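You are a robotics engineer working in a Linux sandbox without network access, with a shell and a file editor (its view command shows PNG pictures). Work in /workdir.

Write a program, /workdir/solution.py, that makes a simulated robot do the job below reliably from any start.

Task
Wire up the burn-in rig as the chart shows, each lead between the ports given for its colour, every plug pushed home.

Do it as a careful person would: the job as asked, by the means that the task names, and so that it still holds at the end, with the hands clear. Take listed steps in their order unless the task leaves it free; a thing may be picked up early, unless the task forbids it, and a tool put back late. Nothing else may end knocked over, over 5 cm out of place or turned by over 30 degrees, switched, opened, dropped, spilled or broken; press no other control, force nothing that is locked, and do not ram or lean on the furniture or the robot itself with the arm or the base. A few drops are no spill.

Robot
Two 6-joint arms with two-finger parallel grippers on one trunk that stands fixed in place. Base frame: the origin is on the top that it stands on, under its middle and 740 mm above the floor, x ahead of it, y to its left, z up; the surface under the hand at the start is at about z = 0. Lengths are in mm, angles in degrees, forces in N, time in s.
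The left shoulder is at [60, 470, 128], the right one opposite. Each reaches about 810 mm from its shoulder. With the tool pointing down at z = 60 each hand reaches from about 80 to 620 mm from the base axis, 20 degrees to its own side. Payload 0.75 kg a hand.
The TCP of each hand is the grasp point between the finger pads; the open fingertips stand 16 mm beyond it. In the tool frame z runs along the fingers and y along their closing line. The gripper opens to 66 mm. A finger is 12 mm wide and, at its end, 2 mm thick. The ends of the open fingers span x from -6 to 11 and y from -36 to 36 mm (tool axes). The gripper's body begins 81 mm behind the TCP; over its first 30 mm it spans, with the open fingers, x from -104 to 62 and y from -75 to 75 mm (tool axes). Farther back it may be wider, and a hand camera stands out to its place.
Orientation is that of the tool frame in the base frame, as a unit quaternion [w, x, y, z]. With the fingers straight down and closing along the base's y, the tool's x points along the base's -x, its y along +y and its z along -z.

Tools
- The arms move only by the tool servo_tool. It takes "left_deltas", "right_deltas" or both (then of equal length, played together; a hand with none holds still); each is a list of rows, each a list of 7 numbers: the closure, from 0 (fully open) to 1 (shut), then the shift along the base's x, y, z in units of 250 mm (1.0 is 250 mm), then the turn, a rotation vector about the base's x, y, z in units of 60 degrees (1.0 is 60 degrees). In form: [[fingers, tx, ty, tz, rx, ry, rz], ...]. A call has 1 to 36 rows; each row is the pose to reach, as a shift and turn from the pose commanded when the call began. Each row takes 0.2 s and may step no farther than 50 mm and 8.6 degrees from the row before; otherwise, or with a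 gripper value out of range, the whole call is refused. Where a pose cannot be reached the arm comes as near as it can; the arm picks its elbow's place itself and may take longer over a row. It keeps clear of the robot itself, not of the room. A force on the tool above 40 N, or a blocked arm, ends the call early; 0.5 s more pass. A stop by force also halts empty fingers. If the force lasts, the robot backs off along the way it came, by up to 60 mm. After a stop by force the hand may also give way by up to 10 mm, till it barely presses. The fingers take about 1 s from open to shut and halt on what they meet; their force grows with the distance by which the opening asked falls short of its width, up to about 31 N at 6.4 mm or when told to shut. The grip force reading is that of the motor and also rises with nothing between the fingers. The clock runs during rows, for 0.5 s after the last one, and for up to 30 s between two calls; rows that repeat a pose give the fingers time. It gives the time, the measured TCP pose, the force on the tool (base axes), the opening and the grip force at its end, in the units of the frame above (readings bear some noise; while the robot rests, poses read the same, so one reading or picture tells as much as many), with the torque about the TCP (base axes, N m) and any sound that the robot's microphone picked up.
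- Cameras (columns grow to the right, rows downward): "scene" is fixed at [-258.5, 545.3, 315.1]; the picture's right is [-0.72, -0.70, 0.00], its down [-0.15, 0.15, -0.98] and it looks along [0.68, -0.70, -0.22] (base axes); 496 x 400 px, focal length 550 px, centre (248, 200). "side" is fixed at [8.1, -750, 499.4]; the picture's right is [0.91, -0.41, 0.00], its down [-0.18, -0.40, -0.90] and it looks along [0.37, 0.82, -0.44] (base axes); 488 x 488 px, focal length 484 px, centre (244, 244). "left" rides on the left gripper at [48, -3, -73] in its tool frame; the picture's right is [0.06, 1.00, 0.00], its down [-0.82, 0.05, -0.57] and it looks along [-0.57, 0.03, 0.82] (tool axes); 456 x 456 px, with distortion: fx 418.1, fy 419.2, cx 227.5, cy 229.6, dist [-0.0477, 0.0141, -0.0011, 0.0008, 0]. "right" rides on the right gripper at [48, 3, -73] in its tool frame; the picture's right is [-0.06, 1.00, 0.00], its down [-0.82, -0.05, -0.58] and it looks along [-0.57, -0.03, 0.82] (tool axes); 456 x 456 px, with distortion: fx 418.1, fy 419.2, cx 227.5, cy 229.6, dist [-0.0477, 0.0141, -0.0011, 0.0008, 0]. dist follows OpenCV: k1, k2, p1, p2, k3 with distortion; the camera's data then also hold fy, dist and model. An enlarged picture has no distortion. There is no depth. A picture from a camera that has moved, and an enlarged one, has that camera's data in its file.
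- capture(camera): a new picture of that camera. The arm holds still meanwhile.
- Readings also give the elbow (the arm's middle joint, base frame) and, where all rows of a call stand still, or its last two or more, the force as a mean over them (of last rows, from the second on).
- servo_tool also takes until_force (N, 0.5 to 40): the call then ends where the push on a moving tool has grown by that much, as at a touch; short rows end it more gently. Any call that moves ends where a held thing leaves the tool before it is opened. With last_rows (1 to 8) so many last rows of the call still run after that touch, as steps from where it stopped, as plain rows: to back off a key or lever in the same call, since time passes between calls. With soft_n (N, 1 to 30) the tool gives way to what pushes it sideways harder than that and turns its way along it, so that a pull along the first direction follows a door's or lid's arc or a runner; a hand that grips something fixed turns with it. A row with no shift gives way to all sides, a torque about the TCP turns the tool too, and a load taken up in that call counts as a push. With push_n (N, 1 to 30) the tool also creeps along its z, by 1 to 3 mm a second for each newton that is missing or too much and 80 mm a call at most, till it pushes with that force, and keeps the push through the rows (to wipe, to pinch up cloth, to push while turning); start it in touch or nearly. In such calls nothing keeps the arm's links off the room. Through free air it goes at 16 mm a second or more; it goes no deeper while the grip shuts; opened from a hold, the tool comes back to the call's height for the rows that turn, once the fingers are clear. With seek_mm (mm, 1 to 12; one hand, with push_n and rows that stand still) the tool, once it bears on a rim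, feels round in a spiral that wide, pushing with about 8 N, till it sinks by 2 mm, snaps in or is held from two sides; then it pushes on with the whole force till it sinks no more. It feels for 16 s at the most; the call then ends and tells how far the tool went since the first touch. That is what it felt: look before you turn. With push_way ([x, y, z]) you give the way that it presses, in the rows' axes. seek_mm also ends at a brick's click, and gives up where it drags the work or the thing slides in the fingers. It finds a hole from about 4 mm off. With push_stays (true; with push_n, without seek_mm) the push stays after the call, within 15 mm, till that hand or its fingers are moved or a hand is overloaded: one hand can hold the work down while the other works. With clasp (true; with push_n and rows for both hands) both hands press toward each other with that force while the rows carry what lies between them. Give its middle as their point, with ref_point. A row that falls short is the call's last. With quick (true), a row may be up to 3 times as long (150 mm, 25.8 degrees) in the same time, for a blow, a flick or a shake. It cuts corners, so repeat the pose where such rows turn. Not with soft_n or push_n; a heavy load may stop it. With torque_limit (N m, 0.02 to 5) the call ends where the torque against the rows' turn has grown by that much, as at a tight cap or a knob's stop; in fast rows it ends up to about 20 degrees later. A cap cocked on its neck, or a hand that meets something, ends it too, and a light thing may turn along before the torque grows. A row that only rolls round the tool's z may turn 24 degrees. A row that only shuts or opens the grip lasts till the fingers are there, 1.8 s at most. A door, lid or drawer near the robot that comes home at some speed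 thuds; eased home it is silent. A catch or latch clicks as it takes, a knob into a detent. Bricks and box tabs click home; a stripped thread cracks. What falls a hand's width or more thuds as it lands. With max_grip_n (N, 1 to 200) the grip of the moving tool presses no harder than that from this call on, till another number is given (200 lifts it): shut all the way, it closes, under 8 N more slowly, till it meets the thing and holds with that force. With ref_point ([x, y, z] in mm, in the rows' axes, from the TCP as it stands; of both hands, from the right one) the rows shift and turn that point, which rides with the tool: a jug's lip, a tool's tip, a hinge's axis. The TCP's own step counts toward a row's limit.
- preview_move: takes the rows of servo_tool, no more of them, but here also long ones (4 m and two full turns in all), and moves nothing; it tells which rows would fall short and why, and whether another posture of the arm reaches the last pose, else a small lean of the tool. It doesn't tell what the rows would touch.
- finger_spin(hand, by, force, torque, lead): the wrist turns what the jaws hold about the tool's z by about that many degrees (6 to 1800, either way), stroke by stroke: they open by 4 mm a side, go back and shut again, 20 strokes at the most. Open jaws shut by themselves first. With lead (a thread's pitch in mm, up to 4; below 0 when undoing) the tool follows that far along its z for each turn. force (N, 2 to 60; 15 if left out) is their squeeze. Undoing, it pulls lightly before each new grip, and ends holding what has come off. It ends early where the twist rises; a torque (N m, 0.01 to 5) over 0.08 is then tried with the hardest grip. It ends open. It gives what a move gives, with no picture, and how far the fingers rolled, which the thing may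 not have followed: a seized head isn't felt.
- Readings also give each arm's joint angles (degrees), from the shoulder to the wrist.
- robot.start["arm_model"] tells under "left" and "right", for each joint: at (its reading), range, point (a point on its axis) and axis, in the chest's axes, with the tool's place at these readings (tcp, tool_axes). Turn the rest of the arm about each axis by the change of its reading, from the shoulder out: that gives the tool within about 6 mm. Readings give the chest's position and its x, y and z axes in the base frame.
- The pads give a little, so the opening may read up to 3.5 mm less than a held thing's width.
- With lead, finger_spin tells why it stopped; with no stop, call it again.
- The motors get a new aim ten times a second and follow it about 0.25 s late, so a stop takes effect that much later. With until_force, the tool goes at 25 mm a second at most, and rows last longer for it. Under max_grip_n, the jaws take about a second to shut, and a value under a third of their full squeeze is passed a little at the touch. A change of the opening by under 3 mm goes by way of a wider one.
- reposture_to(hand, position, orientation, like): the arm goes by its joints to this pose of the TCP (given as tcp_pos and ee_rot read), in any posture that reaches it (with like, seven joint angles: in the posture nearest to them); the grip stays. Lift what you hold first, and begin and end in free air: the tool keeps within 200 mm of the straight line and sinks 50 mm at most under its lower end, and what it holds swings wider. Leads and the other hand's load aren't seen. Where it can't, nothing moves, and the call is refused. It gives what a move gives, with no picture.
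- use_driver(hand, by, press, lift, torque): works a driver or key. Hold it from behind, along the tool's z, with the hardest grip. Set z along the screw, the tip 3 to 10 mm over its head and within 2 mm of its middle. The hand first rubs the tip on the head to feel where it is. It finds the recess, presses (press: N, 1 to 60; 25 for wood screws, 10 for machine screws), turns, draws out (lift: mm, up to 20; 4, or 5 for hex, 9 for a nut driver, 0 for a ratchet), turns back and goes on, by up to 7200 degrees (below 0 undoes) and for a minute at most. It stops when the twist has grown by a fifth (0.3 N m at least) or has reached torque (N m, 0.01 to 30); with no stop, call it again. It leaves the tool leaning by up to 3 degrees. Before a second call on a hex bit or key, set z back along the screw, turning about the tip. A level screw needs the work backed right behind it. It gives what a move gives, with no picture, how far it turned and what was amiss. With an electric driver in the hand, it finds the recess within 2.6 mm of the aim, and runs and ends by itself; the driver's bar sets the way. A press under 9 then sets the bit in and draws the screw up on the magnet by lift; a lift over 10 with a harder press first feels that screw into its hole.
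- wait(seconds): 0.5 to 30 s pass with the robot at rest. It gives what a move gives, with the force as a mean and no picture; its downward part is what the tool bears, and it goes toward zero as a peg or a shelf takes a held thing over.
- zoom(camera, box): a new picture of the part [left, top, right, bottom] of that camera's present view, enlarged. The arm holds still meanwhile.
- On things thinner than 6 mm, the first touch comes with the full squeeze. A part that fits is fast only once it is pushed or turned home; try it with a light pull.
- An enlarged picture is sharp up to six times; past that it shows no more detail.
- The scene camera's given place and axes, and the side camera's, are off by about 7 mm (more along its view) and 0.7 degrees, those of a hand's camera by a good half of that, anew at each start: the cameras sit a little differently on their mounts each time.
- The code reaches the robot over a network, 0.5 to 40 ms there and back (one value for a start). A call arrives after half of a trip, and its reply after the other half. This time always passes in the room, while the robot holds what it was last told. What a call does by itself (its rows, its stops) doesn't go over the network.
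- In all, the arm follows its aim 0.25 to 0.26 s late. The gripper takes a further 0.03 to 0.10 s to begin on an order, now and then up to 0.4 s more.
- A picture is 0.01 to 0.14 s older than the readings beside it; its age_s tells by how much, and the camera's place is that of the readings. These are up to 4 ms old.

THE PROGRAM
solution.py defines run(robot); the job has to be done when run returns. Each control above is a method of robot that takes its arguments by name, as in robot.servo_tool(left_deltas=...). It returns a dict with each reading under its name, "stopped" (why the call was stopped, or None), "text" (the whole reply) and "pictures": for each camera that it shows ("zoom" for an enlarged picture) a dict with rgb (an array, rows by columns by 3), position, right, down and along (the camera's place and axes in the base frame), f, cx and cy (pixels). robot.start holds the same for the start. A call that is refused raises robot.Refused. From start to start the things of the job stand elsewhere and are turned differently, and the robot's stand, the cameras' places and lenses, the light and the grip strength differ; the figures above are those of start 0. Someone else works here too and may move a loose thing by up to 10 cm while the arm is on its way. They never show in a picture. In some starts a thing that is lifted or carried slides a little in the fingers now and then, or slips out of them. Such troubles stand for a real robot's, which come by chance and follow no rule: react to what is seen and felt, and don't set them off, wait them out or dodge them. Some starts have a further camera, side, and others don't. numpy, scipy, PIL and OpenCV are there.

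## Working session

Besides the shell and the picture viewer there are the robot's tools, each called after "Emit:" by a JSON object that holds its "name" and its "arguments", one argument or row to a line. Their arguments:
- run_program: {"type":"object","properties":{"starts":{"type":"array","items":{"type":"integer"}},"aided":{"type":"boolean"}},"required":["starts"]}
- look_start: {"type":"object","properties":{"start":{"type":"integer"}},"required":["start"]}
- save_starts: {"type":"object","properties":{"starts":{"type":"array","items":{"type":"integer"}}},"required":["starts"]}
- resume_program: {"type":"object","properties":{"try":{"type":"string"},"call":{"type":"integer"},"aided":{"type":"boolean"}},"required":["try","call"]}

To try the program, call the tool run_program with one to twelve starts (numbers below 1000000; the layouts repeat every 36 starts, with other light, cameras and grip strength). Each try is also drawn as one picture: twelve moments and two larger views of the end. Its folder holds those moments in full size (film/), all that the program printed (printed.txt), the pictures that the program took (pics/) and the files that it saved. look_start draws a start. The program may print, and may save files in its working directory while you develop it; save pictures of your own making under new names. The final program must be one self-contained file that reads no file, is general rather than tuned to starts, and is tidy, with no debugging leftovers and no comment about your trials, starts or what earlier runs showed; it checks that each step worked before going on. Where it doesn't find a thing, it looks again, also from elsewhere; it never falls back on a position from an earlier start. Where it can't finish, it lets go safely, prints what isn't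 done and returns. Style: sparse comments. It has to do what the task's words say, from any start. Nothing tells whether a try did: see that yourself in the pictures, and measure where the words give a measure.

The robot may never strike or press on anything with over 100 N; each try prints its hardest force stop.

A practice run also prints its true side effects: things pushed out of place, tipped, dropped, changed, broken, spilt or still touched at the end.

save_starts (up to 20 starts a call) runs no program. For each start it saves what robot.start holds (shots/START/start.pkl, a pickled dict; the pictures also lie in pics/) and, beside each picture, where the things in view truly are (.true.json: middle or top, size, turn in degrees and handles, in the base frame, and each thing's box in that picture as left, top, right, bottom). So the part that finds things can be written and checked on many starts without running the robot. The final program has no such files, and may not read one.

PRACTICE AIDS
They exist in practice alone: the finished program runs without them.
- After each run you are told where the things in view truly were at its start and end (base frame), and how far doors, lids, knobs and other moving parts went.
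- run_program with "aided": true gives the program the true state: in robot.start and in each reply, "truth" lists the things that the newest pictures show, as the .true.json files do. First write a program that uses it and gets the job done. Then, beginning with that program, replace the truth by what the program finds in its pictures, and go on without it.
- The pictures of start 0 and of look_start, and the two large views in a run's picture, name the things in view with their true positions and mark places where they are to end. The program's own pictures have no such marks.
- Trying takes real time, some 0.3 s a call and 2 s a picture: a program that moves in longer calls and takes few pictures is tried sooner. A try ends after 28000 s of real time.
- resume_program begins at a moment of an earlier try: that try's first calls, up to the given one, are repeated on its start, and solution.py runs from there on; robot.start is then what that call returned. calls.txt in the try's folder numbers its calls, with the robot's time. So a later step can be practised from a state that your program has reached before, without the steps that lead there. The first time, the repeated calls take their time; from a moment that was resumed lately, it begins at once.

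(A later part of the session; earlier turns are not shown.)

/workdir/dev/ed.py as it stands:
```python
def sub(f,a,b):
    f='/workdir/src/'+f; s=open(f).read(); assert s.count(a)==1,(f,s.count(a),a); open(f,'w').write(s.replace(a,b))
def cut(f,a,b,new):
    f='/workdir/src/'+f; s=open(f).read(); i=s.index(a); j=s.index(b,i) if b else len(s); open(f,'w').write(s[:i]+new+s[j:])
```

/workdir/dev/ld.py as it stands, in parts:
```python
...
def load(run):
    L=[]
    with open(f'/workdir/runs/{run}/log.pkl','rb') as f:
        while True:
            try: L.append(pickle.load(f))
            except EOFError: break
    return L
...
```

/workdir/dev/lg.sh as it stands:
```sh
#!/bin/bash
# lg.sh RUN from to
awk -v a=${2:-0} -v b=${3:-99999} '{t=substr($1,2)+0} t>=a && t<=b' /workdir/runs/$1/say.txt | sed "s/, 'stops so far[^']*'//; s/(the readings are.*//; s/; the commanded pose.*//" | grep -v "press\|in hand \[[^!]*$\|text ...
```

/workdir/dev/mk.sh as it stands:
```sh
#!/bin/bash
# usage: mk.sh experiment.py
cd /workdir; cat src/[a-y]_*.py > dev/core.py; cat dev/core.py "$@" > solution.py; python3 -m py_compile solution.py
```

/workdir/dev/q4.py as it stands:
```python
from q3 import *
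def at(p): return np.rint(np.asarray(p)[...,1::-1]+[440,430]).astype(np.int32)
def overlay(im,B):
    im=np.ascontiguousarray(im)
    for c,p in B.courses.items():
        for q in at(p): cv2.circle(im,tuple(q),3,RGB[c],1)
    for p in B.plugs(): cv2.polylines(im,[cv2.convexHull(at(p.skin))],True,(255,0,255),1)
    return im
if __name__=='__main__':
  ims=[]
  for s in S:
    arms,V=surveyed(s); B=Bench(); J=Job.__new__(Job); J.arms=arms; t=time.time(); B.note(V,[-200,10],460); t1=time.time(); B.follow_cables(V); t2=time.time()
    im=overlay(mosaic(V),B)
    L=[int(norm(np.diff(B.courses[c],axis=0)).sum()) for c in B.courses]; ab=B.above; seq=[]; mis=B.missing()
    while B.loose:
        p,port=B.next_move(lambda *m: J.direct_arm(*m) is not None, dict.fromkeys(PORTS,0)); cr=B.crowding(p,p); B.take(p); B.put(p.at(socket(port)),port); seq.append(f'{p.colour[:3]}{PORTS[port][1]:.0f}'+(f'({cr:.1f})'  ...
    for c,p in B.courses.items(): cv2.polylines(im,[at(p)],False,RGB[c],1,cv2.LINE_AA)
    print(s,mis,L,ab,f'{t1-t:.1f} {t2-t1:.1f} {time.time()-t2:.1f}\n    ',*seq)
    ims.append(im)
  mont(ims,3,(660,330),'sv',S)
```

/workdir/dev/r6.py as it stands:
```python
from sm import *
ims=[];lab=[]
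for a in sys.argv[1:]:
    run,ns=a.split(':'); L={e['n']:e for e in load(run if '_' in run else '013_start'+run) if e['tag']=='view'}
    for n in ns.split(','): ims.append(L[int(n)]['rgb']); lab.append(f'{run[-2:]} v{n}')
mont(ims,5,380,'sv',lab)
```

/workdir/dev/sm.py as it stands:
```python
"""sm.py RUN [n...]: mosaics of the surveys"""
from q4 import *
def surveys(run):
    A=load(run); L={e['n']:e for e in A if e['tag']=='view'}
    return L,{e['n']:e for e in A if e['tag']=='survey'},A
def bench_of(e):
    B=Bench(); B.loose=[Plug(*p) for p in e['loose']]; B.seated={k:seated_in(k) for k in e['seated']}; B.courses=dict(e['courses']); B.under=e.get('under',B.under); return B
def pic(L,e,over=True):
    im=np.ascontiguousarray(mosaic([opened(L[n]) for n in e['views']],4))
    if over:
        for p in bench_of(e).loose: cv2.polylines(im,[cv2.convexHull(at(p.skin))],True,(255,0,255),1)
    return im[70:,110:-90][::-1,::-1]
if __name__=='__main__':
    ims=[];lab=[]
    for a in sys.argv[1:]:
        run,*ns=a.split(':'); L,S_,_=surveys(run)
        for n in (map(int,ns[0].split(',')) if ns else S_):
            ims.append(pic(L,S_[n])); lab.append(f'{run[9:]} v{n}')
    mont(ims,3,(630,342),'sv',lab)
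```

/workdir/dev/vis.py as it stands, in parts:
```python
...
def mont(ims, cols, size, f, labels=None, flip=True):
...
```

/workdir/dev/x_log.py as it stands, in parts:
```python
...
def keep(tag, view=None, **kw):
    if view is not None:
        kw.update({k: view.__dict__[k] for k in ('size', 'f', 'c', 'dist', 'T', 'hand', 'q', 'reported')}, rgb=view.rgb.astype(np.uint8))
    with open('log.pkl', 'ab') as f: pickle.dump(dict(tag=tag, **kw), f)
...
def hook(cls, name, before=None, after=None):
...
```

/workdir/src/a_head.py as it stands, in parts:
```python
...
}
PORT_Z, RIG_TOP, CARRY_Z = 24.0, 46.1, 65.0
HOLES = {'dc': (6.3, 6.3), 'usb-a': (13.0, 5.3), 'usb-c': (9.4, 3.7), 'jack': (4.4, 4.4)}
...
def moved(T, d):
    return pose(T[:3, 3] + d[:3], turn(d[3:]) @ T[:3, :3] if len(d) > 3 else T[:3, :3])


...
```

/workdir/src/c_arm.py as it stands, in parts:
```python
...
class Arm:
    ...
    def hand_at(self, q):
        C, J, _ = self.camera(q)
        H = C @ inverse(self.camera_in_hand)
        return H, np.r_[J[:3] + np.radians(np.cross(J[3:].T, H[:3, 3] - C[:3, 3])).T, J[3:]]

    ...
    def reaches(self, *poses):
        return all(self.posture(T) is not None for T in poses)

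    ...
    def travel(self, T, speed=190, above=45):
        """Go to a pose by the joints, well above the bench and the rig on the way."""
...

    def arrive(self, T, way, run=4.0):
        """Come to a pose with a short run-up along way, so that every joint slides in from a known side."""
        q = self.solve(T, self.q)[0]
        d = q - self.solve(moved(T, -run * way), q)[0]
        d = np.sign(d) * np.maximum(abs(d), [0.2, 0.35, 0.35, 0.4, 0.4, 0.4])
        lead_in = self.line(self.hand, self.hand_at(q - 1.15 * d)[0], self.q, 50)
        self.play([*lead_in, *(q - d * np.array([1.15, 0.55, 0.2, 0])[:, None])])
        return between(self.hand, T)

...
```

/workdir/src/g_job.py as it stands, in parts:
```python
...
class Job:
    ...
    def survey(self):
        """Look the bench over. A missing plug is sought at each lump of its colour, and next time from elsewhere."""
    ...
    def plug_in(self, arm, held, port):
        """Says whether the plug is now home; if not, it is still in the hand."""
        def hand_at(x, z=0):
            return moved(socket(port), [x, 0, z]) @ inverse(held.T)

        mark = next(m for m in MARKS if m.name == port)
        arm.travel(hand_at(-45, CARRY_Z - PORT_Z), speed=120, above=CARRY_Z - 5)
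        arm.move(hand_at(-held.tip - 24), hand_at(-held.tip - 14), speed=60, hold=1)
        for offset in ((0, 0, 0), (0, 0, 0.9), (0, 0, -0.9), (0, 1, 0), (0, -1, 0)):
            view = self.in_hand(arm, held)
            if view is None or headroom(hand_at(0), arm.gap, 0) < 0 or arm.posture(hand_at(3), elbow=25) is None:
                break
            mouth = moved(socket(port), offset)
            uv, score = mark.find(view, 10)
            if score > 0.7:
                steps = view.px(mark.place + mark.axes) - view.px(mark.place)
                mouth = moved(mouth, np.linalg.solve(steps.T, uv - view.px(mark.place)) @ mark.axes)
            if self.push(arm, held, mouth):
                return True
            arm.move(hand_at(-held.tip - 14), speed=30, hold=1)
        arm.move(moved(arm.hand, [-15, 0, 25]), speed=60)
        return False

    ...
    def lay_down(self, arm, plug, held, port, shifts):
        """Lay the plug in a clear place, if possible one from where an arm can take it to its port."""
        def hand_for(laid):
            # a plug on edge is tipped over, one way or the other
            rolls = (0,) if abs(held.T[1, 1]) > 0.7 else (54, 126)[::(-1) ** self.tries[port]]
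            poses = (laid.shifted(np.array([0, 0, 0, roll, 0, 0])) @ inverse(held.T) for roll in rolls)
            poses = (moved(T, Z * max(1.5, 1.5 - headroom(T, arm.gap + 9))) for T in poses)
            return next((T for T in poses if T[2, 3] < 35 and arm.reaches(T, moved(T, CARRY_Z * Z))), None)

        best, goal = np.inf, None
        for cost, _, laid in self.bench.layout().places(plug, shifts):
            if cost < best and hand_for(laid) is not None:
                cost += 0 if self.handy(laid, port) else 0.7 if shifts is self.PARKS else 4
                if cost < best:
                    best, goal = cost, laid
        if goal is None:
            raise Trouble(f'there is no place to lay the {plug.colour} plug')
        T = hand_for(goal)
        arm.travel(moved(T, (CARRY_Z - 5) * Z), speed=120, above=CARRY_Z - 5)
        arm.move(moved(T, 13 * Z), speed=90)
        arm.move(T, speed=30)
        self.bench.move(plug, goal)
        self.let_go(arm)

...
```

```bash
cd /workdir/dev; python3 r6.py 017_start3:124,125,126,127,153 017_start2:106,107 017_start10:165,166,167; cp ../v/sv.png ../v/a.png; python3 sm.py 017_start3; ./lg.sh 017_start3 0 1510 | grep "PLAN\|LAY\|!!" | cut -c1-90
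```

```text
[59s v20] PLAN yelc(-53,228,17) DOCK B IN park outlook 4.0 real 108
[98s v24]   LAY yelc(-89,93,-18,m0.00)
[126s v33] PLAN yela(-73,272,15) HUB 2 park outlook 4.6 real 213
[163s v37]   LAY yela(-72,174,-3,m0.00)
[190s v46] PLAN blac(-137,143,-17) SUPPLY OUT park outlook 4.6 real 307
[233s v50]   LAY blac(-172,279,20,m0.00)
[261s v59] PLAN blac(-207,207,-48) HUB DC park outlook 2.5 real 427
[300s v63]   LAY blac(-205,179,-43,m0.00)
[327s v72] PLAN reda(-46,-45,-21) HUB 1  outlook 4.3 real 568
[382s v77] PLAN redc(-63,-94,-36,m0.00) DOCK A IN  outlook 4.3 real 713
[422s v82]   !! push failed
[462s v92] PLAN grek(-126,6,-27) LOGGER A  outlook 5.2 real 954
[514s v97] PLAN grek(-114,80,58,m0.00) DOCK A SENSE  outlook 4.3 real 1059
[525s v100] !! unseen in inspect
[550s v109] PLAN grek(-96,36,62) DOCK A SENSE  outlook 4.6 real 1149
[632s v123] PLAN yelc(-119,203,-33) DOCK B IN  outlook 2.5 real 1366
[665s v127] !! Trying again: the fingers closed to 0.0 mm on the yellow plug
[692s v136] PLAN yelc(-113,200,-27) DOCK B IN  outlook 2.5 real 1488
[730s v140] !! Trying again: the left arm was stopped: stopped in row 3 (left hand): the h
[758s v149] PLAN yelc(-122,205,-25) DOCK B IN  outlook 2.5 real 1568
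[792s v153] !! Trying again: the fingers closed to 0.0 mm on the yellow plug
[819s v162] PLAN yelc(-118,197,-23) DOCK B IN  outlook 2.5 real 1645
[857s v166]   LAY yelc(-103,175,-22,m-0.00)
[885s v175] PLAN yelc(-105,176,-22) DOCK B IN  outlook 2.5 real 1734
[924s v179]   LAY yelc(-195,49,-43,m0.00)
[952s v188] PLAN yela(-104,210,-10) HUB 2  outlook 2.5 real 1833
[1002s v193] PLAN yelc(-205,44,-90,m0.00) DOCK B IN  outlook 2.6 real 1907
[1077s v207] PLAN blac(-188,-6,-117) SUPPLY OUT  outlook 2.2 real 2017
[1130s v212] PLAN blac(-186,-19,-73,m0.00) HUB DC  outlook 1.2 real 2132
[1140s v215] !! unseen in inspect
[1165s v224] PLAN blac(-134,38,-119) HUB DC  outlook 2.3 real 2182
[1233s v238] PLAN blua(-146,-114,20) HUB 3  outlook 1.2 real 2292
[1279s v243] PLAN bluc(-137,-186,-57,m0.00) LOGGER USB  outlook 0.7 real 2382
[1289s v246] !! unseen in inspect
[1316s v255] PLAN bluc(-81,-197,-51) LOGGER USB  outlook 1.4 real 2426
[1388s v269] PLAN whik(-97,-231,15) DOCK B SENSE  outlook 0.0 real 2539
[1427s v274] PLAN whik(-89,-298,-39,m0.00) LOGGER B  outlook 0.2 real 2597
[1438s v277] !! unseen in inspect
[1464s v286] PLAN whik(-78,-270,-30) LOGGER B  outlook 0.2 real 2641
```

View /workdir/v/a.png

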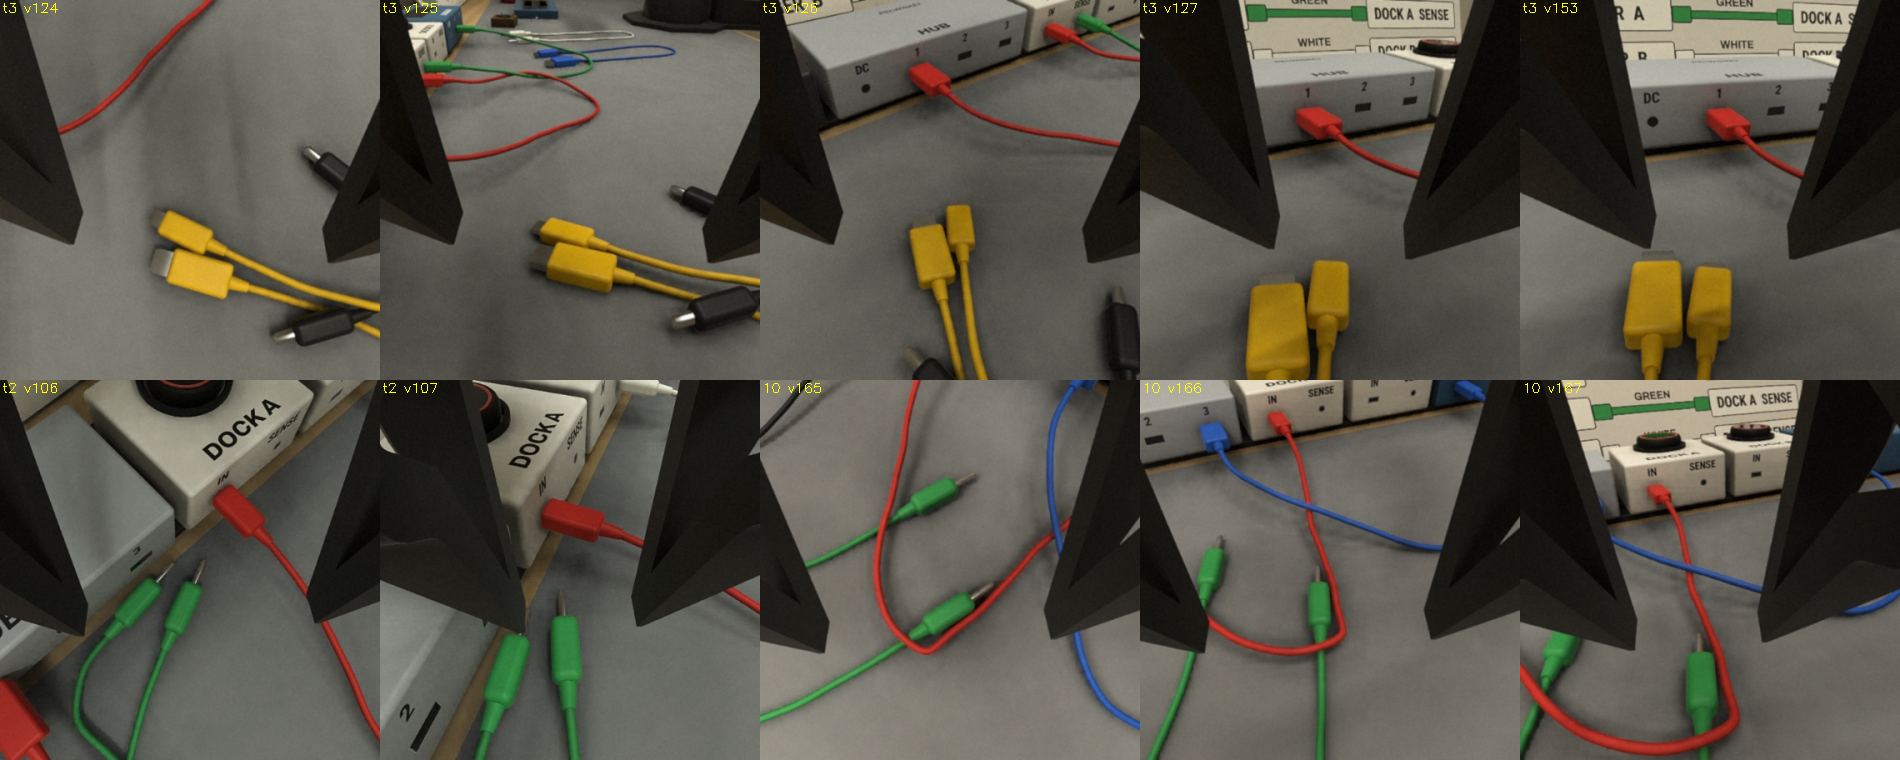

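View /workdir/v/sv.png

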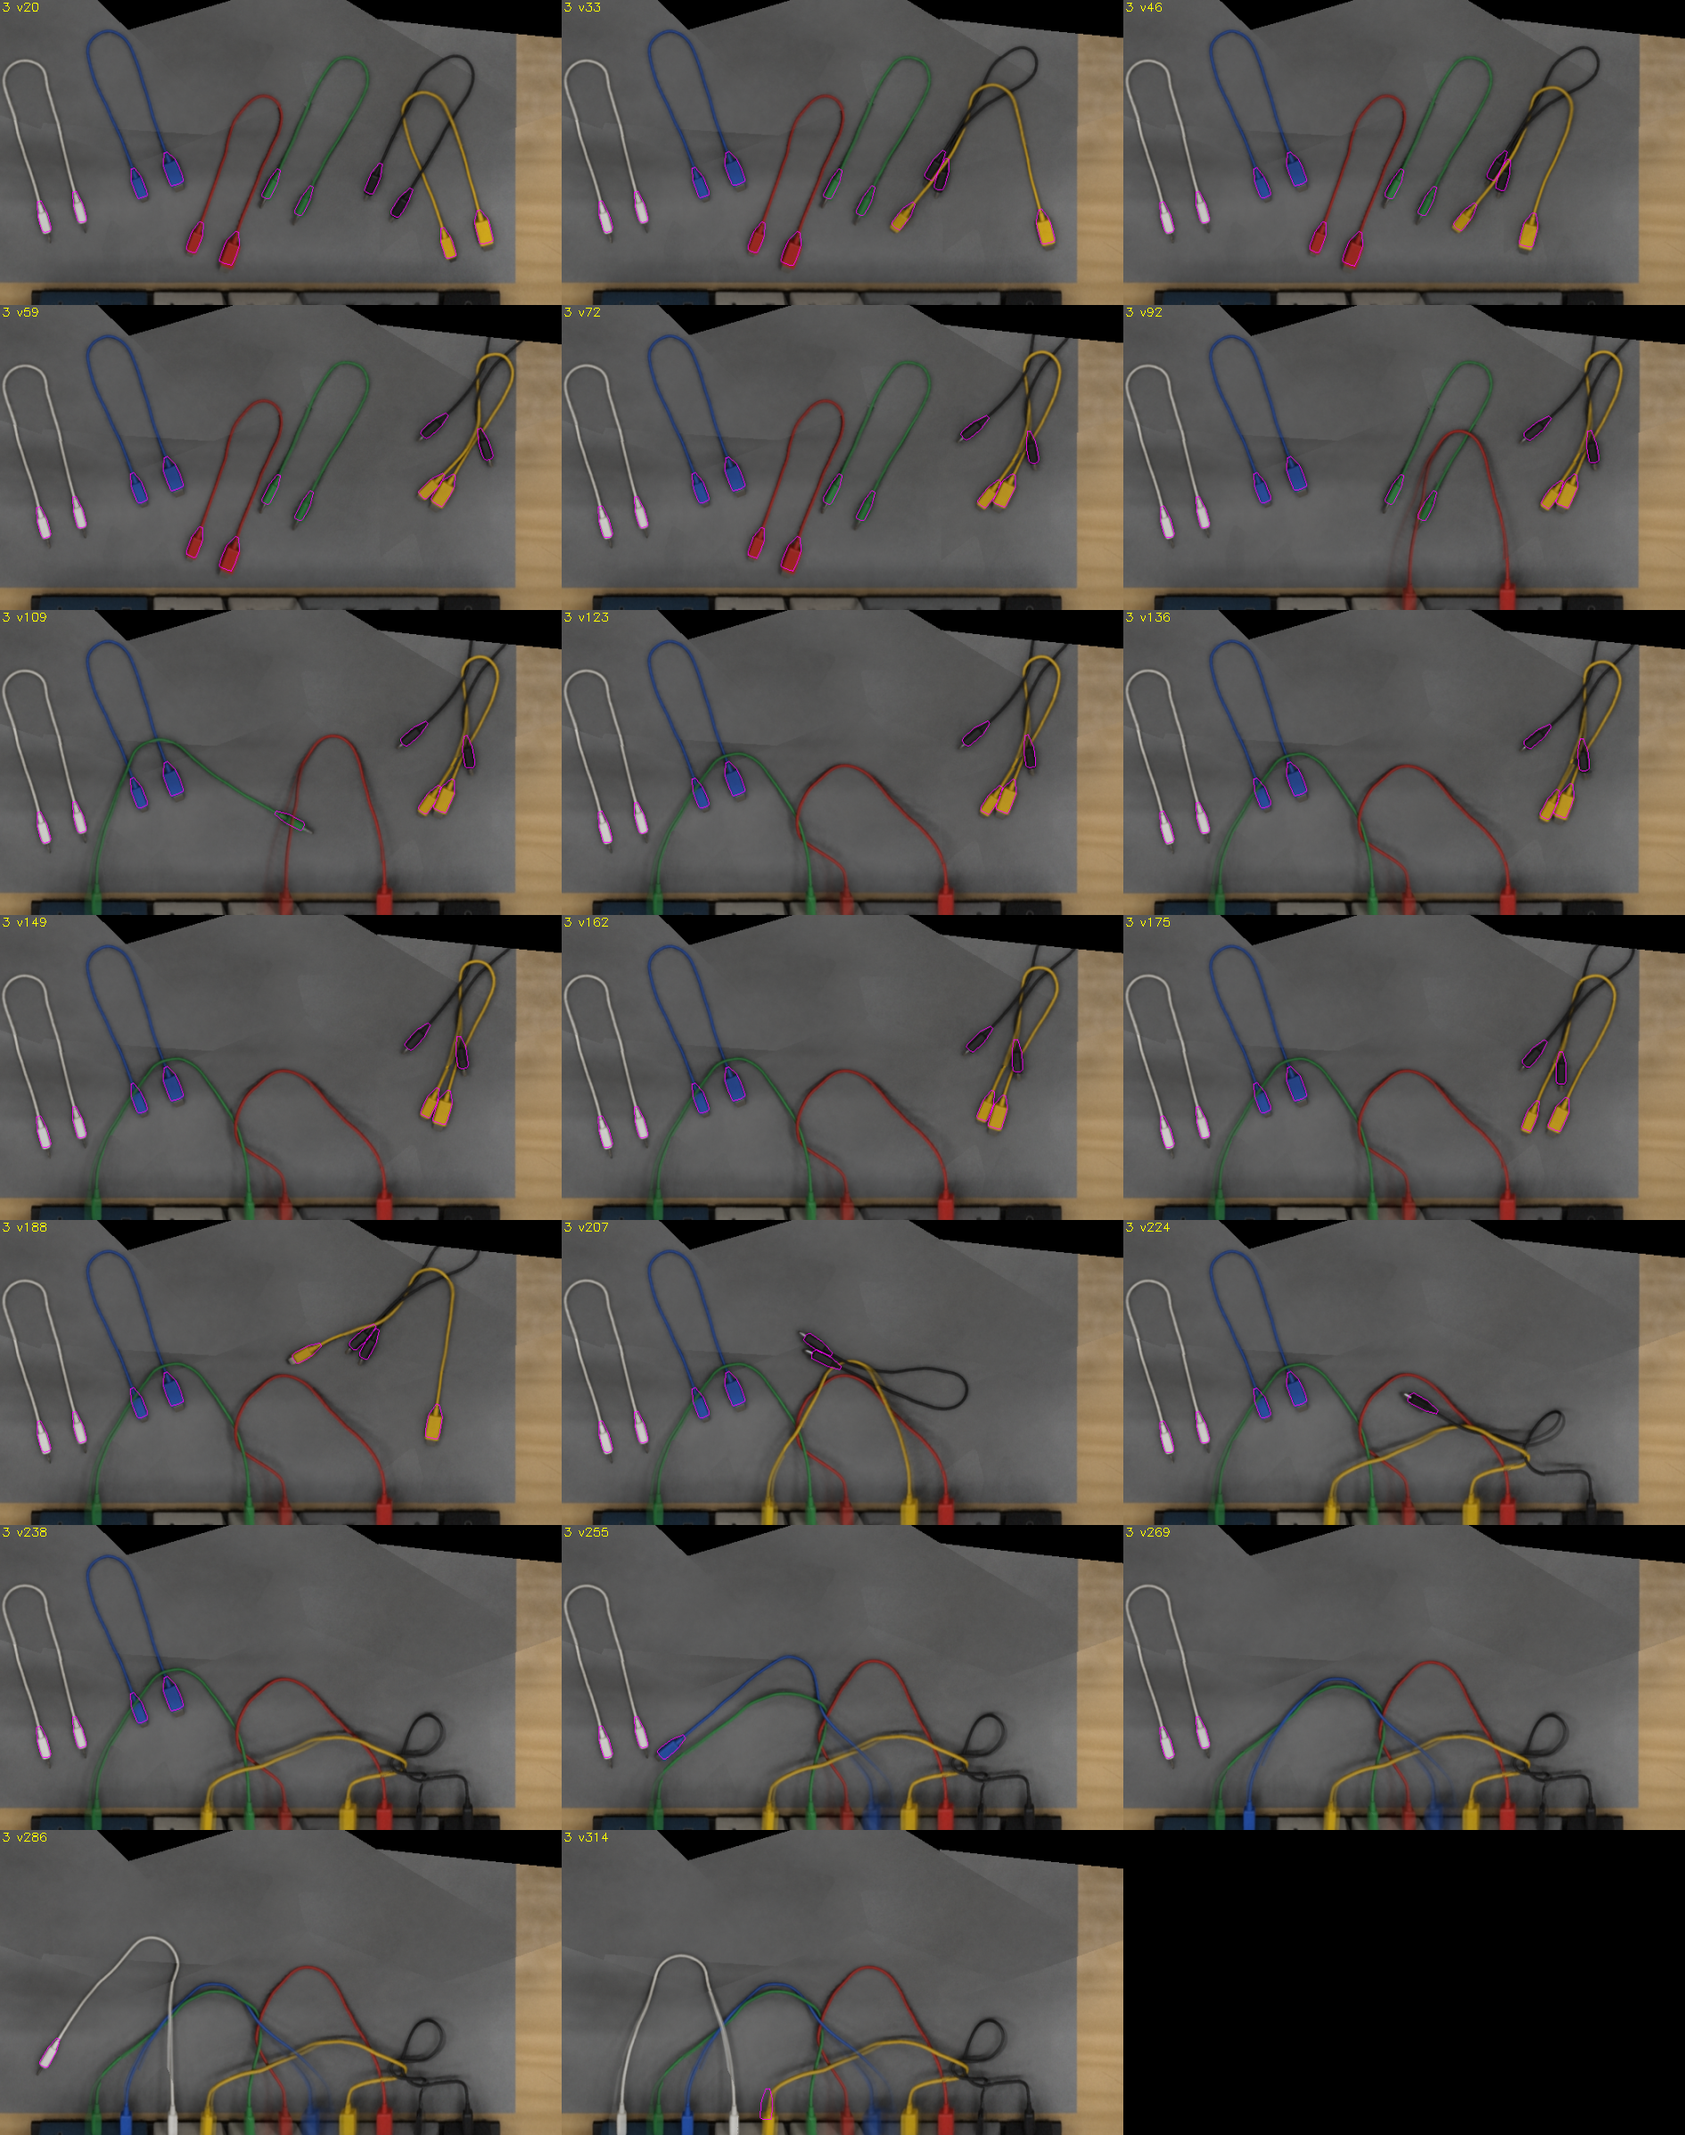

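```bash
cd /workdir/dev; cat > e1.py <<'EOF'
from ed import *
sub('a_head.py','PORT_Z, RIG_TOP, CARRY_Z = 24.0, 46.1, 65.0','PORT_Z, RIG_TOP, CARRY_Z, ARC_Z = 24.0, 46.1, 65.0, 170')
sub('c_arm.py','''    def arrive(self, T, way, run=4.0):''','''    def swing(self, T):
        """Go to a pose in a high arc, so that a cable in the hand passes over what lies on the bench."""
        for end in (self.hand, T):
            tops = (moved(end, [-back * up, 0, up]) for up in np.arange(ARC_Z - end[2, 3], 0, -20) for back in (0.25, 0))
            self.travel(next((top for top in tops if self.reaches(top)), end), speed=110)
        self.travel(T, speed=110)

    def arrive(self, T, way, run=4.0):''')
sub('g_job.py','arm.travel(hand_at(-45, CARRY_Z - PORT_Z), speed=120, above=CARRY_Z - 5)','arm.swing(hand_at(-45, CARRY_Z - PORT_Z))')
sub('g_job.py','arm.travel(moved(T, (CARRY_Z - 5) * Z), speed=120, above=CARRY_Z - 5)','arm.swing(moved(T, CARRY_Z * Z))')
EOF
python3 e1.py; cat > x_arc.py <<'EOF'
import os
_S = int(os.getcwd().split('start')[-1]); ARC_Z = (120, 180, 250)[_S // 36]; _K = [0]
def _stop(s):
    _K[0] += 1
    if _K[0] > 5:
        s.survey(); raise SystemExit
hook(Job, 'step', before=_stop)
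hook(Arm, 'travel', after=lambda s, r, *a, **k: s.closure == 1 and keep('scene', rgb=s.robot.capture(camera='scene')['pictures']['scene']['rgb'], k=_K[0]))
EOF
./mk.sh dev/x_log.py dev/x_arc.py
```

```text
(no output)
```

Emit:
{"name": "run_program", "arguments": {
  "starts": [2,38,74,3,39,75],
  "aided": true
}}

```text
start 2: the program ran to its end; ended at 412 s after 263 calls; force stops 0; side effects: none; picture: runs/018_start2/film.png
truly, at the start (base frame, mm): black lead middle [203.0, 78.0, 3.0]; black plug middle [316.0, 75.0, 6.0], turned -105.0 degrees; black plug middle [321.0, 36.0, 6.0], turned -102.0 degrees; red lead middle [190.0, -97.0, 3.0]; red plug middle [311.0, -93.0, 5.0], turned -99.0 degrees; red plug middle [305.0, -138.0, 5.0], turned -99.0 degrees; yellow lead middle [233.0, 133.0, 3.0]; yellow plug middle [353.0, 179.0, 5.0], turned -74.0 degrees; yellow plug middle [338.0, 139.0, 5.0], turned -70.0 degrees; blue lead middle [237.0, -169.0, 2.0]; blue plug middle [357.0, -176.0, 5.0], turned -104.0 degrees; blue plug middle [347.0, -220.0, 5.0], turned -104.0 degrees; green lead middle [258.0, -80.0, 2.0]; green plug middle [379.0, -63.0, 5.0], turned -93.0 degrees; green plug middle [376.0, -109.0, 5.0], turned -93.0 degrees; white lead middle [242.0, -330.0, 2.0]
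truly, at the end (base frame, mm): black lead middle [297.0, 127.0, 22.0]; black plug middle [411.0, 170.0, 24.0], turned -90.0 degrees; black plug middle [411.0, 111.0, 24.0], turned -90.0 degrees; red lead middle [259.0, 2.0, 8.0]; red plug middle [409.0, 69.0, 24.0], turned -90.0 degrees; red plug middle [308.0, -138.0, 5.0], turned -129.0 degrees; yellow lead middle [238.0, 81.0, 4.0]; yellow plug middle [333.0, 165.0, 5.0], turned 139.0 degrees; yellow plug middle [326.0, 90.0, 5.0], turned 76.0 degrees; blue lead middle [237.0, -169.0, 2.0]; blue plug middle [357.0, -176.0, 5.0], turned -104.0 degrees; blue plug middle [347.0, -220.0, 5.0], turned -104.0 degrees; green lead middle [227.0, -6.0, 5.0]; green plug middle [346.0, 12.0, 5.0], turned -86.0 degrees; green plug middle [344.0, -20.0, 5.0], turned -102.0 degrees; white lead middle [242.0, -330.0, 2.0]

start 38: the program ran to its end; ended at 573 s after 296 calls; force stops 0; side effects: rig red lead a is still touched; rig red lead is still touched; picture: runs/018_start38/film.png
truly, at the start (base frame, mm): black lead middle [203.0, 78.0, 3.0]; black plug middle [316.0, 75.0, 6.0], turned -105.0 degrees; black plug middle [321.0, 36.0, 6.0], turned -102.0 degrees; red lead middle [190.0, -97.0, 3.0]; red plug middle [311.0, -93.0, 5.0], turned -99.0 degrees; red plug middle [305.0, -138.0, 5.0], turned -99.0 degrees; yellow lead middle [233.0, 133.0, 3.0]; yellow plug middle [353.0, 179.0, 5.0], turned -74.0 degrees; yellow plug middle [338.0, 139.0, 5.0], turned -70.0 degrees; blue lead middle [237.0, -169.0, 2.0]; blue plug middle [357.0, -176.0, 5.0], turned -104.0 degrees; blue plug middle [347.0, -220.0, 5.0], turned -104.0 degrees; green lead middle [258.0, -80.0, 2.0]; green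 plug middle [379.0, -63.0, 5.0], turned -93.0 degrees; green plug middle [376.0, -109.0, 5.0], turned -93.0 degrees; white lead middle [242.0, -330.0, 2.0]
truly, at the end (base frame, mm): black lead middle [294.0, 134.0, 11.0]; black plug middle [411.0, 170.0, 24.0], turned -90.0 degrees; black plug middle [411.0, 111.0, 24.0], turned -90.0 degrees; red lead middle [140.0, 224.0, 16.0]; red plug middle [112.0, 239.0, 74.0], turned -18.0 degrees; red plug middle [59.0, 173.0, 5.0], turned -86.0 degrees; yellow lead middle [213.0, 155.0, 4.0]; yellow plug middle [334.0, 190.0, 6.0], turned 111.0 degrees; yellow plug middle [311.0, 144.0, 5.0], turned 72.0 degrees; blue lead middle [237.0, -169.0, 2.0]; blue plug middle [357.0, -176.0, 5.0], turned -104.0 degrees; blue plug middle [347.0, -220.0, 5.0], turned -104.0 degrees; green lead middle [290.0, 87.0, 6.0]; green plug middle [366.0, 1.0, 5.0], turned -149.0 degrees; green plug middle [402.0, 54.0, 5.0], turned -116.0 degrees; white lead middle [242.0, -330.0, 2.0]
Trying again: the red plug slipped out of the fingers

start 74: the program ran to its end; ended at 467 s after 279 calls; force stops 0; side effects: none; picture: runs/018_start74/film.png
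truly, at the start (base frame, mm): black lead middle [203.0, 78.0, 3.0]; black plug middle [316.0, 75.0, 6.0], turned -105.0 degrees; black plug middle [321.0, 36.0, 6.0], turned -102.0 degrees; red lead middle [190.0, -97.0, 3.0]; red plug middle [311.0, -93.0, 5.0], turned -99.0 degrees; red plug middle [305.0, -138.0, 5.0], turned -99.0 degrees; yellow lead middle [233.0, 133.0, 3.0]; yellow plug middle [353.0, 178.0, 5.0], turned -74.0 degrees; yellow plug middle [338.0, 139.0, 5.0], turned -70.0 degrees; blue lead middle [237.0, -169.0, 2.0]; blue plug middle [357.0, -176.0, 5.0], turned -104.0 degrees; blue plug middle [347.0, -220.0, 5.0], turned -104.0 degrees; green lead middle [258.0, -80.0, 2.0]; green plug middle [379.0, -64.0, 5.0], turned -93.0 degrees; green plug middle [376.0, -110.0, 5.0], turned -93.0 degrees; white lead middle [241.0, -330.0, 2.0]
truly, at the end (base frame, mm): black lead middle [294.0, 139.0, 9.0]; black plug middle [409.0, 170.0, 24.0], turned -89.0 degrees; black plug middle [411.0, 111.0, 24.0], turned -90.0 degrees; red lead middle [171.0, -66.0, 4.0]; red plug middle [299.0, -84.0, 5.0], turned -98.0 degrees; red plug middle [268.0, -118.0, 5.0], turned -105.0 degrees; yellow lead middle [237.0, 161.0, 5.0]; yellow plug middle [344.0, 189.0, 5.0], turned 117.0 degrees; yellow plug middle [354.0, 164.0, 5.0], turned 85.0 degrees; blue lead middle [237.0, -169.0, 2.0]; blue plug middle [357.0, -176.0, 5.0], turned -104.0 degrees; blue plug middle [347.0, -220.0, 5.0], turned -104.0 degrees; green lead middle [247.0, -91.0, 3.0]; green plug middle [354.0, -8.0, 5.0], turned -60.0 degrees; green plug middle [368.0, -129.0, 5.0], turned -91.0 degrees; white lead middle [241.0, -330.0, 2.0]

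start 3: the program ran to its end; ended at 443 s after 274 calls; force stops 0; side effects: none; picture: runs/018_start3/film.png
truly, at the start (base frame, mm): black lead middle [252.0, 173.0, 4.0]; black plug middle [369.0, 133.0, 6.0], turned -122.0 degrees; black plug middle [341.0, 99.0, 6.0], turned -113.0 degrees; red lead middle [309.0, -59.0, 2.0]; red plug middle [428.0, -79.0, 5.0], turned -111.0 degrees; red plug middle [413.0, -122.0, 5.0], turned -111.0 degrees; yellow lead middle [299.0, 182.0, 4.0]; yellow plug middle [401.0, 241.0, 5.0], turned -76.0 degrees; yellow plug middle [419.0, 197.0, 5.0], turned -71.0 degrees; blue lead middle [226.0, -209.0, 2.0]; blue plug middle [328.0, -146.0, 5.0], turned -69.0 degrees; blue plug middle [346.0, -188.0, 5.0], turned -69.0 degrees; green lead middle [254.0, 44.0, 2.0]; green plug middle [371.0, 11.0, 5.0], turned -117.0 degrees; green plug middle [350.0, -31.0, 5.0], turned -117.0 degrees; white lead middle [268.0, -317.0, 2.0]
truly, at the end (base frame, mm): black lead middle [263.0, 51.0, 5.0]; black plug middle [379.0, 44.0, 6.0], turned -83.0 degrees; black plug middle [377.0, 28.0, 6.0], turned -97.0 degrees; red lead middle [309.0, -59.0, 2.0]; red plug middle [428.0, -79.0, 5.0], turned -111.0 degrees; red plug middle [413.0, -122.0, 5.0], turned -111.0 degrees; yellow lead middle [308.0, 52.0, 6.0]; yellow plug middle [416.0, 73.0, 5.0], turned -96.0 degrees; yellow plug middle [397.0, -47.0, 6.0], turned -137.0 degrees; blue lead middle [226.0, -209.0, 2.0]; blue plug middle [328.0, -146.0, 5.0], turned -69.0 degrees; blue plug middle [346.0, -188.0, 5.0], turned -69.0 degrees; green lead middle [253.0, 44.0, 2.0]; green plug middle [371.0, 11.0, 5.0], turned -117.0 degrees; green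 plug middle [350.0, -30.0, 5.0], turned -117.0 degrees; white lead middle [268.0, -317.0, 2.0]

start 39: the program ran to its end; ended at 478 s after 293 calls; force stops 0; side effects: none; picture: runs/018_start39/film.png
truly, at the start (base frame, mm): black lead middle [252.0, 173.0, 4.0]; black plug middle [369.0, 133.0, 6.0], turned -122.0 degrees; black plug middle [341.0, 99.0, 6.0], turned -113.0 degrees; red lead middle [309.0, -59.0, 2.0]; red plug middle [428.0, -79.0, 5.0], turned -111.0 degrees; red plug middle [413.0, -122.0, 5.0], turned -111.0 degrees; yellow lead middle [299.0, 182.0, 4.0]; yellow plug middle [401.0, 241.0, 5.0], turned -76.0 degrees; yellow plug middle [419.0, 197.0, 5.0], turned -71.0 degrees; blue lead middle [226.0, -209.0, 2.0]; blue plug middle [328.0, -146.0, 5.0], turned -69.0 degrees; blue plug middle [346.0, -188.0, 5.0], turned -69.0 degrees; green lead middle [254.0, 44.0, 2.0]; green plug middle [371.0, 11.0, 5.0], turned -117.0 degrees; green plug middle [350.0, -31.0, 5.0], turned -117.0 degrees; white lead middle [268.0, -317.0, 2.0]
truly, at the end (base frame, mm): black lead middle [282.0, 37.0, 7.0]; black plug middle [394.0, 28.0, 7.0], turned -85.0 degrees; black plug middle [399.0, 12.0, 7.0], turned -97.0 degrees; red lead middle [344.0, 54.0, 14.0]; red plug middle [459.0, 119.0, 24.0], turned -90.0 degrees; red plug middle [460.0, -17.0, 24.0], turned -90.0 degrees; yellow lead middle [293.0, 61.0, 7.0]; yellow plug middle [362.0, 184.0, 5.0], turned -39.0 degrees; yellow plug middle [406.0, -28.0, 7.0], turned -132.0 degrees; blue lead middle [226.0, -209.0, 2.0]; blue plug middle [328.0, -146.0, 5.0], turned -69.0 degrees; blue plug middle [346.0, -188.0, 5.0], turned -69.0 degrees; green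 lead middle [254.0, 44.0, 2.0]; green plug middle [371.0, 10.0, 5.0], turned -117.0 degrees; green plug middle [350.0, -31.0, 5.0], turned -117.0 degrees; white lead middle [268.0, -317.0, 2.0]

start 75: the program ran to its end; ended at 482 s after 281 calls; force stops 0; side effects: none; picture: runs/018_start75/film.png
truly, at the start (base frame, mm): black lead middle [252.0, 173.0, 4.0]; black plug middle [369.0, 133.0, 6.0], turned -122.0 degrees; black plug middle [342.0, 99.0, 6.0], turned -113.0 degrees; red lead middle [309.0, -59.0, 2.0]; red plug middle [428.0, -79.0, 5.0], turned -111.0 degrees; red plug middle [413.0, -122.0, 5.0], turned -111.0 degrees; yellow lead middle [299.0, 182.0, 4.0]; yellow plug middle [401.0, 241.0, 5.0], turned -76.0 degrees; yellow plug middle [419.0, 197.0, 5.0], turned -71.0 degrees; blue lead middle [226.0, -209.0, 2.0]; blue plug middle [328.0, -146.0, 5.0], turned -69.0 degrees; blue plug middle [345.0, -188.0, 5.0], turned -69.0 degrees; green lead middle [254.0, 44.0, 2.0]; green plug middle [371.0, 10.0, 5.0], turned -117.0 degrees; green plug middle [350.0, -31.0, 5.0], turned -117.0 degrees; white lead middle [268.0, -317.0, 2.0]
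truly, at the end (base frame, mm): black lead middle [245.0, 116.0, 13.0]; black plug middle [351.0, 83.0, 6.0], turned -95.0 degrees; black plug middle [357.0, 69.0, 6.0], turned -152.0 degrees; red lead middle [345.0, 48.0, 11.0]; red plug middle [459.0, 119.0, 24.0], turned -90.0 degrees; red plug middle [460.0, -17.0, 24.0], turned -90.0 degrees; yellow lead middle [270.0, 114.0, 14.0]; yellow plug middle [338.0, 218.0, 5.0], turned 134.0 degrees; yellow plug middle [381.0, 52.0, 14.0], turned 55.0 degrees; blue lead middle [225.0, -208.0, 2.0]; blue plug middle [328.0, -145.0, 5.0], turned -74.0 degrees; blue plug middle [346.0, -188.0, 5.0], turned -69.0 degrees; green lead middle [331.0, -156.0, 7.0]; green plug middle [371.0, 13.0, 5.0], turned -25.0 degrees; green plug middle [463.0, -246.0, 24.0], turned -90.0 degrees; white lead middle [268.0, -317.0, 2.0]
```

```bash
cd /workdir/dev; python3 sm.py 018_start3 018_start39 018_start75; cp ../v/sv.png ../v/a.png; cat > t2.py <<'EOF'
from sm import *
ims=[];lab=[]
for s in (3,39,75):
    E=[e for e in load(f'018_start{s}') if e['tag']=='scene'][:3]
    ims+=[e['rgb'] for e in E]; lab+=[f'{s} {e["k"]}' for e in E]
mont(ims,3,(496,400),'sv',lab,flip=False)
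EOF
python3 t2.py; ./lg.sh 018_start38 300 600 | cut -c1-150
```

```text
[300s v56]   LAY yelc(-114,225,-10,m-0.00)
[327s v65] survey reda(-114,-6,-12) redc(-118,-55,-9) yela(-90,271,21) yelc(-113,228,-18) blua(-66,-92,-14) bluc(-76,-137,-14) grek(-59,-29,-12) grek(
[327s v65]   under bla<yel:1/1 yel<bla:0/2 gre<red:1/1
[327s v65] PLAN reda(-114,-6,-12) HUB 1  outlook 2.9 real 518
[348s v68]   seen left red usb-a [-113.8, -6.5, 5.0] y-12 r2 p0 m0.97 f1.00
[348s v68]   pick tilt 25 yaw -12 low 0.8 gap 29.0 run 0 back 0 cost 0.0 harm 0.0
[359s v69]   grip 16.6 low 1.4
[368s v69]   text None ['heard: thud']
[369s v69] !! Trying again: the red plug slipped out of the fingers
[447s v84] survey yela(-90,271,21) yelc(-113,228,-17) blua(-67,-92,-14) bluc(-76,-137,-14) grek(-58,91,-59) grek(-24,140,-26) whik(-62,-243,13) whik(-
[447s v84]   under bla<gre:0/2 yel<bla:-1/1
[573s v102] survey yela(-89,271,21) yelc(-111,229,-18) blua(-68,-91,-15) bluc(-75,-137,-15) grek(-57,91,-60) grek(-23,140,-26) whik(-70,-199,11) whik(
[573s v102]   under bla<gre:0/2 yel<bla:-1/1
[573s v102] !! too long
[573s v102] END real 1111
```

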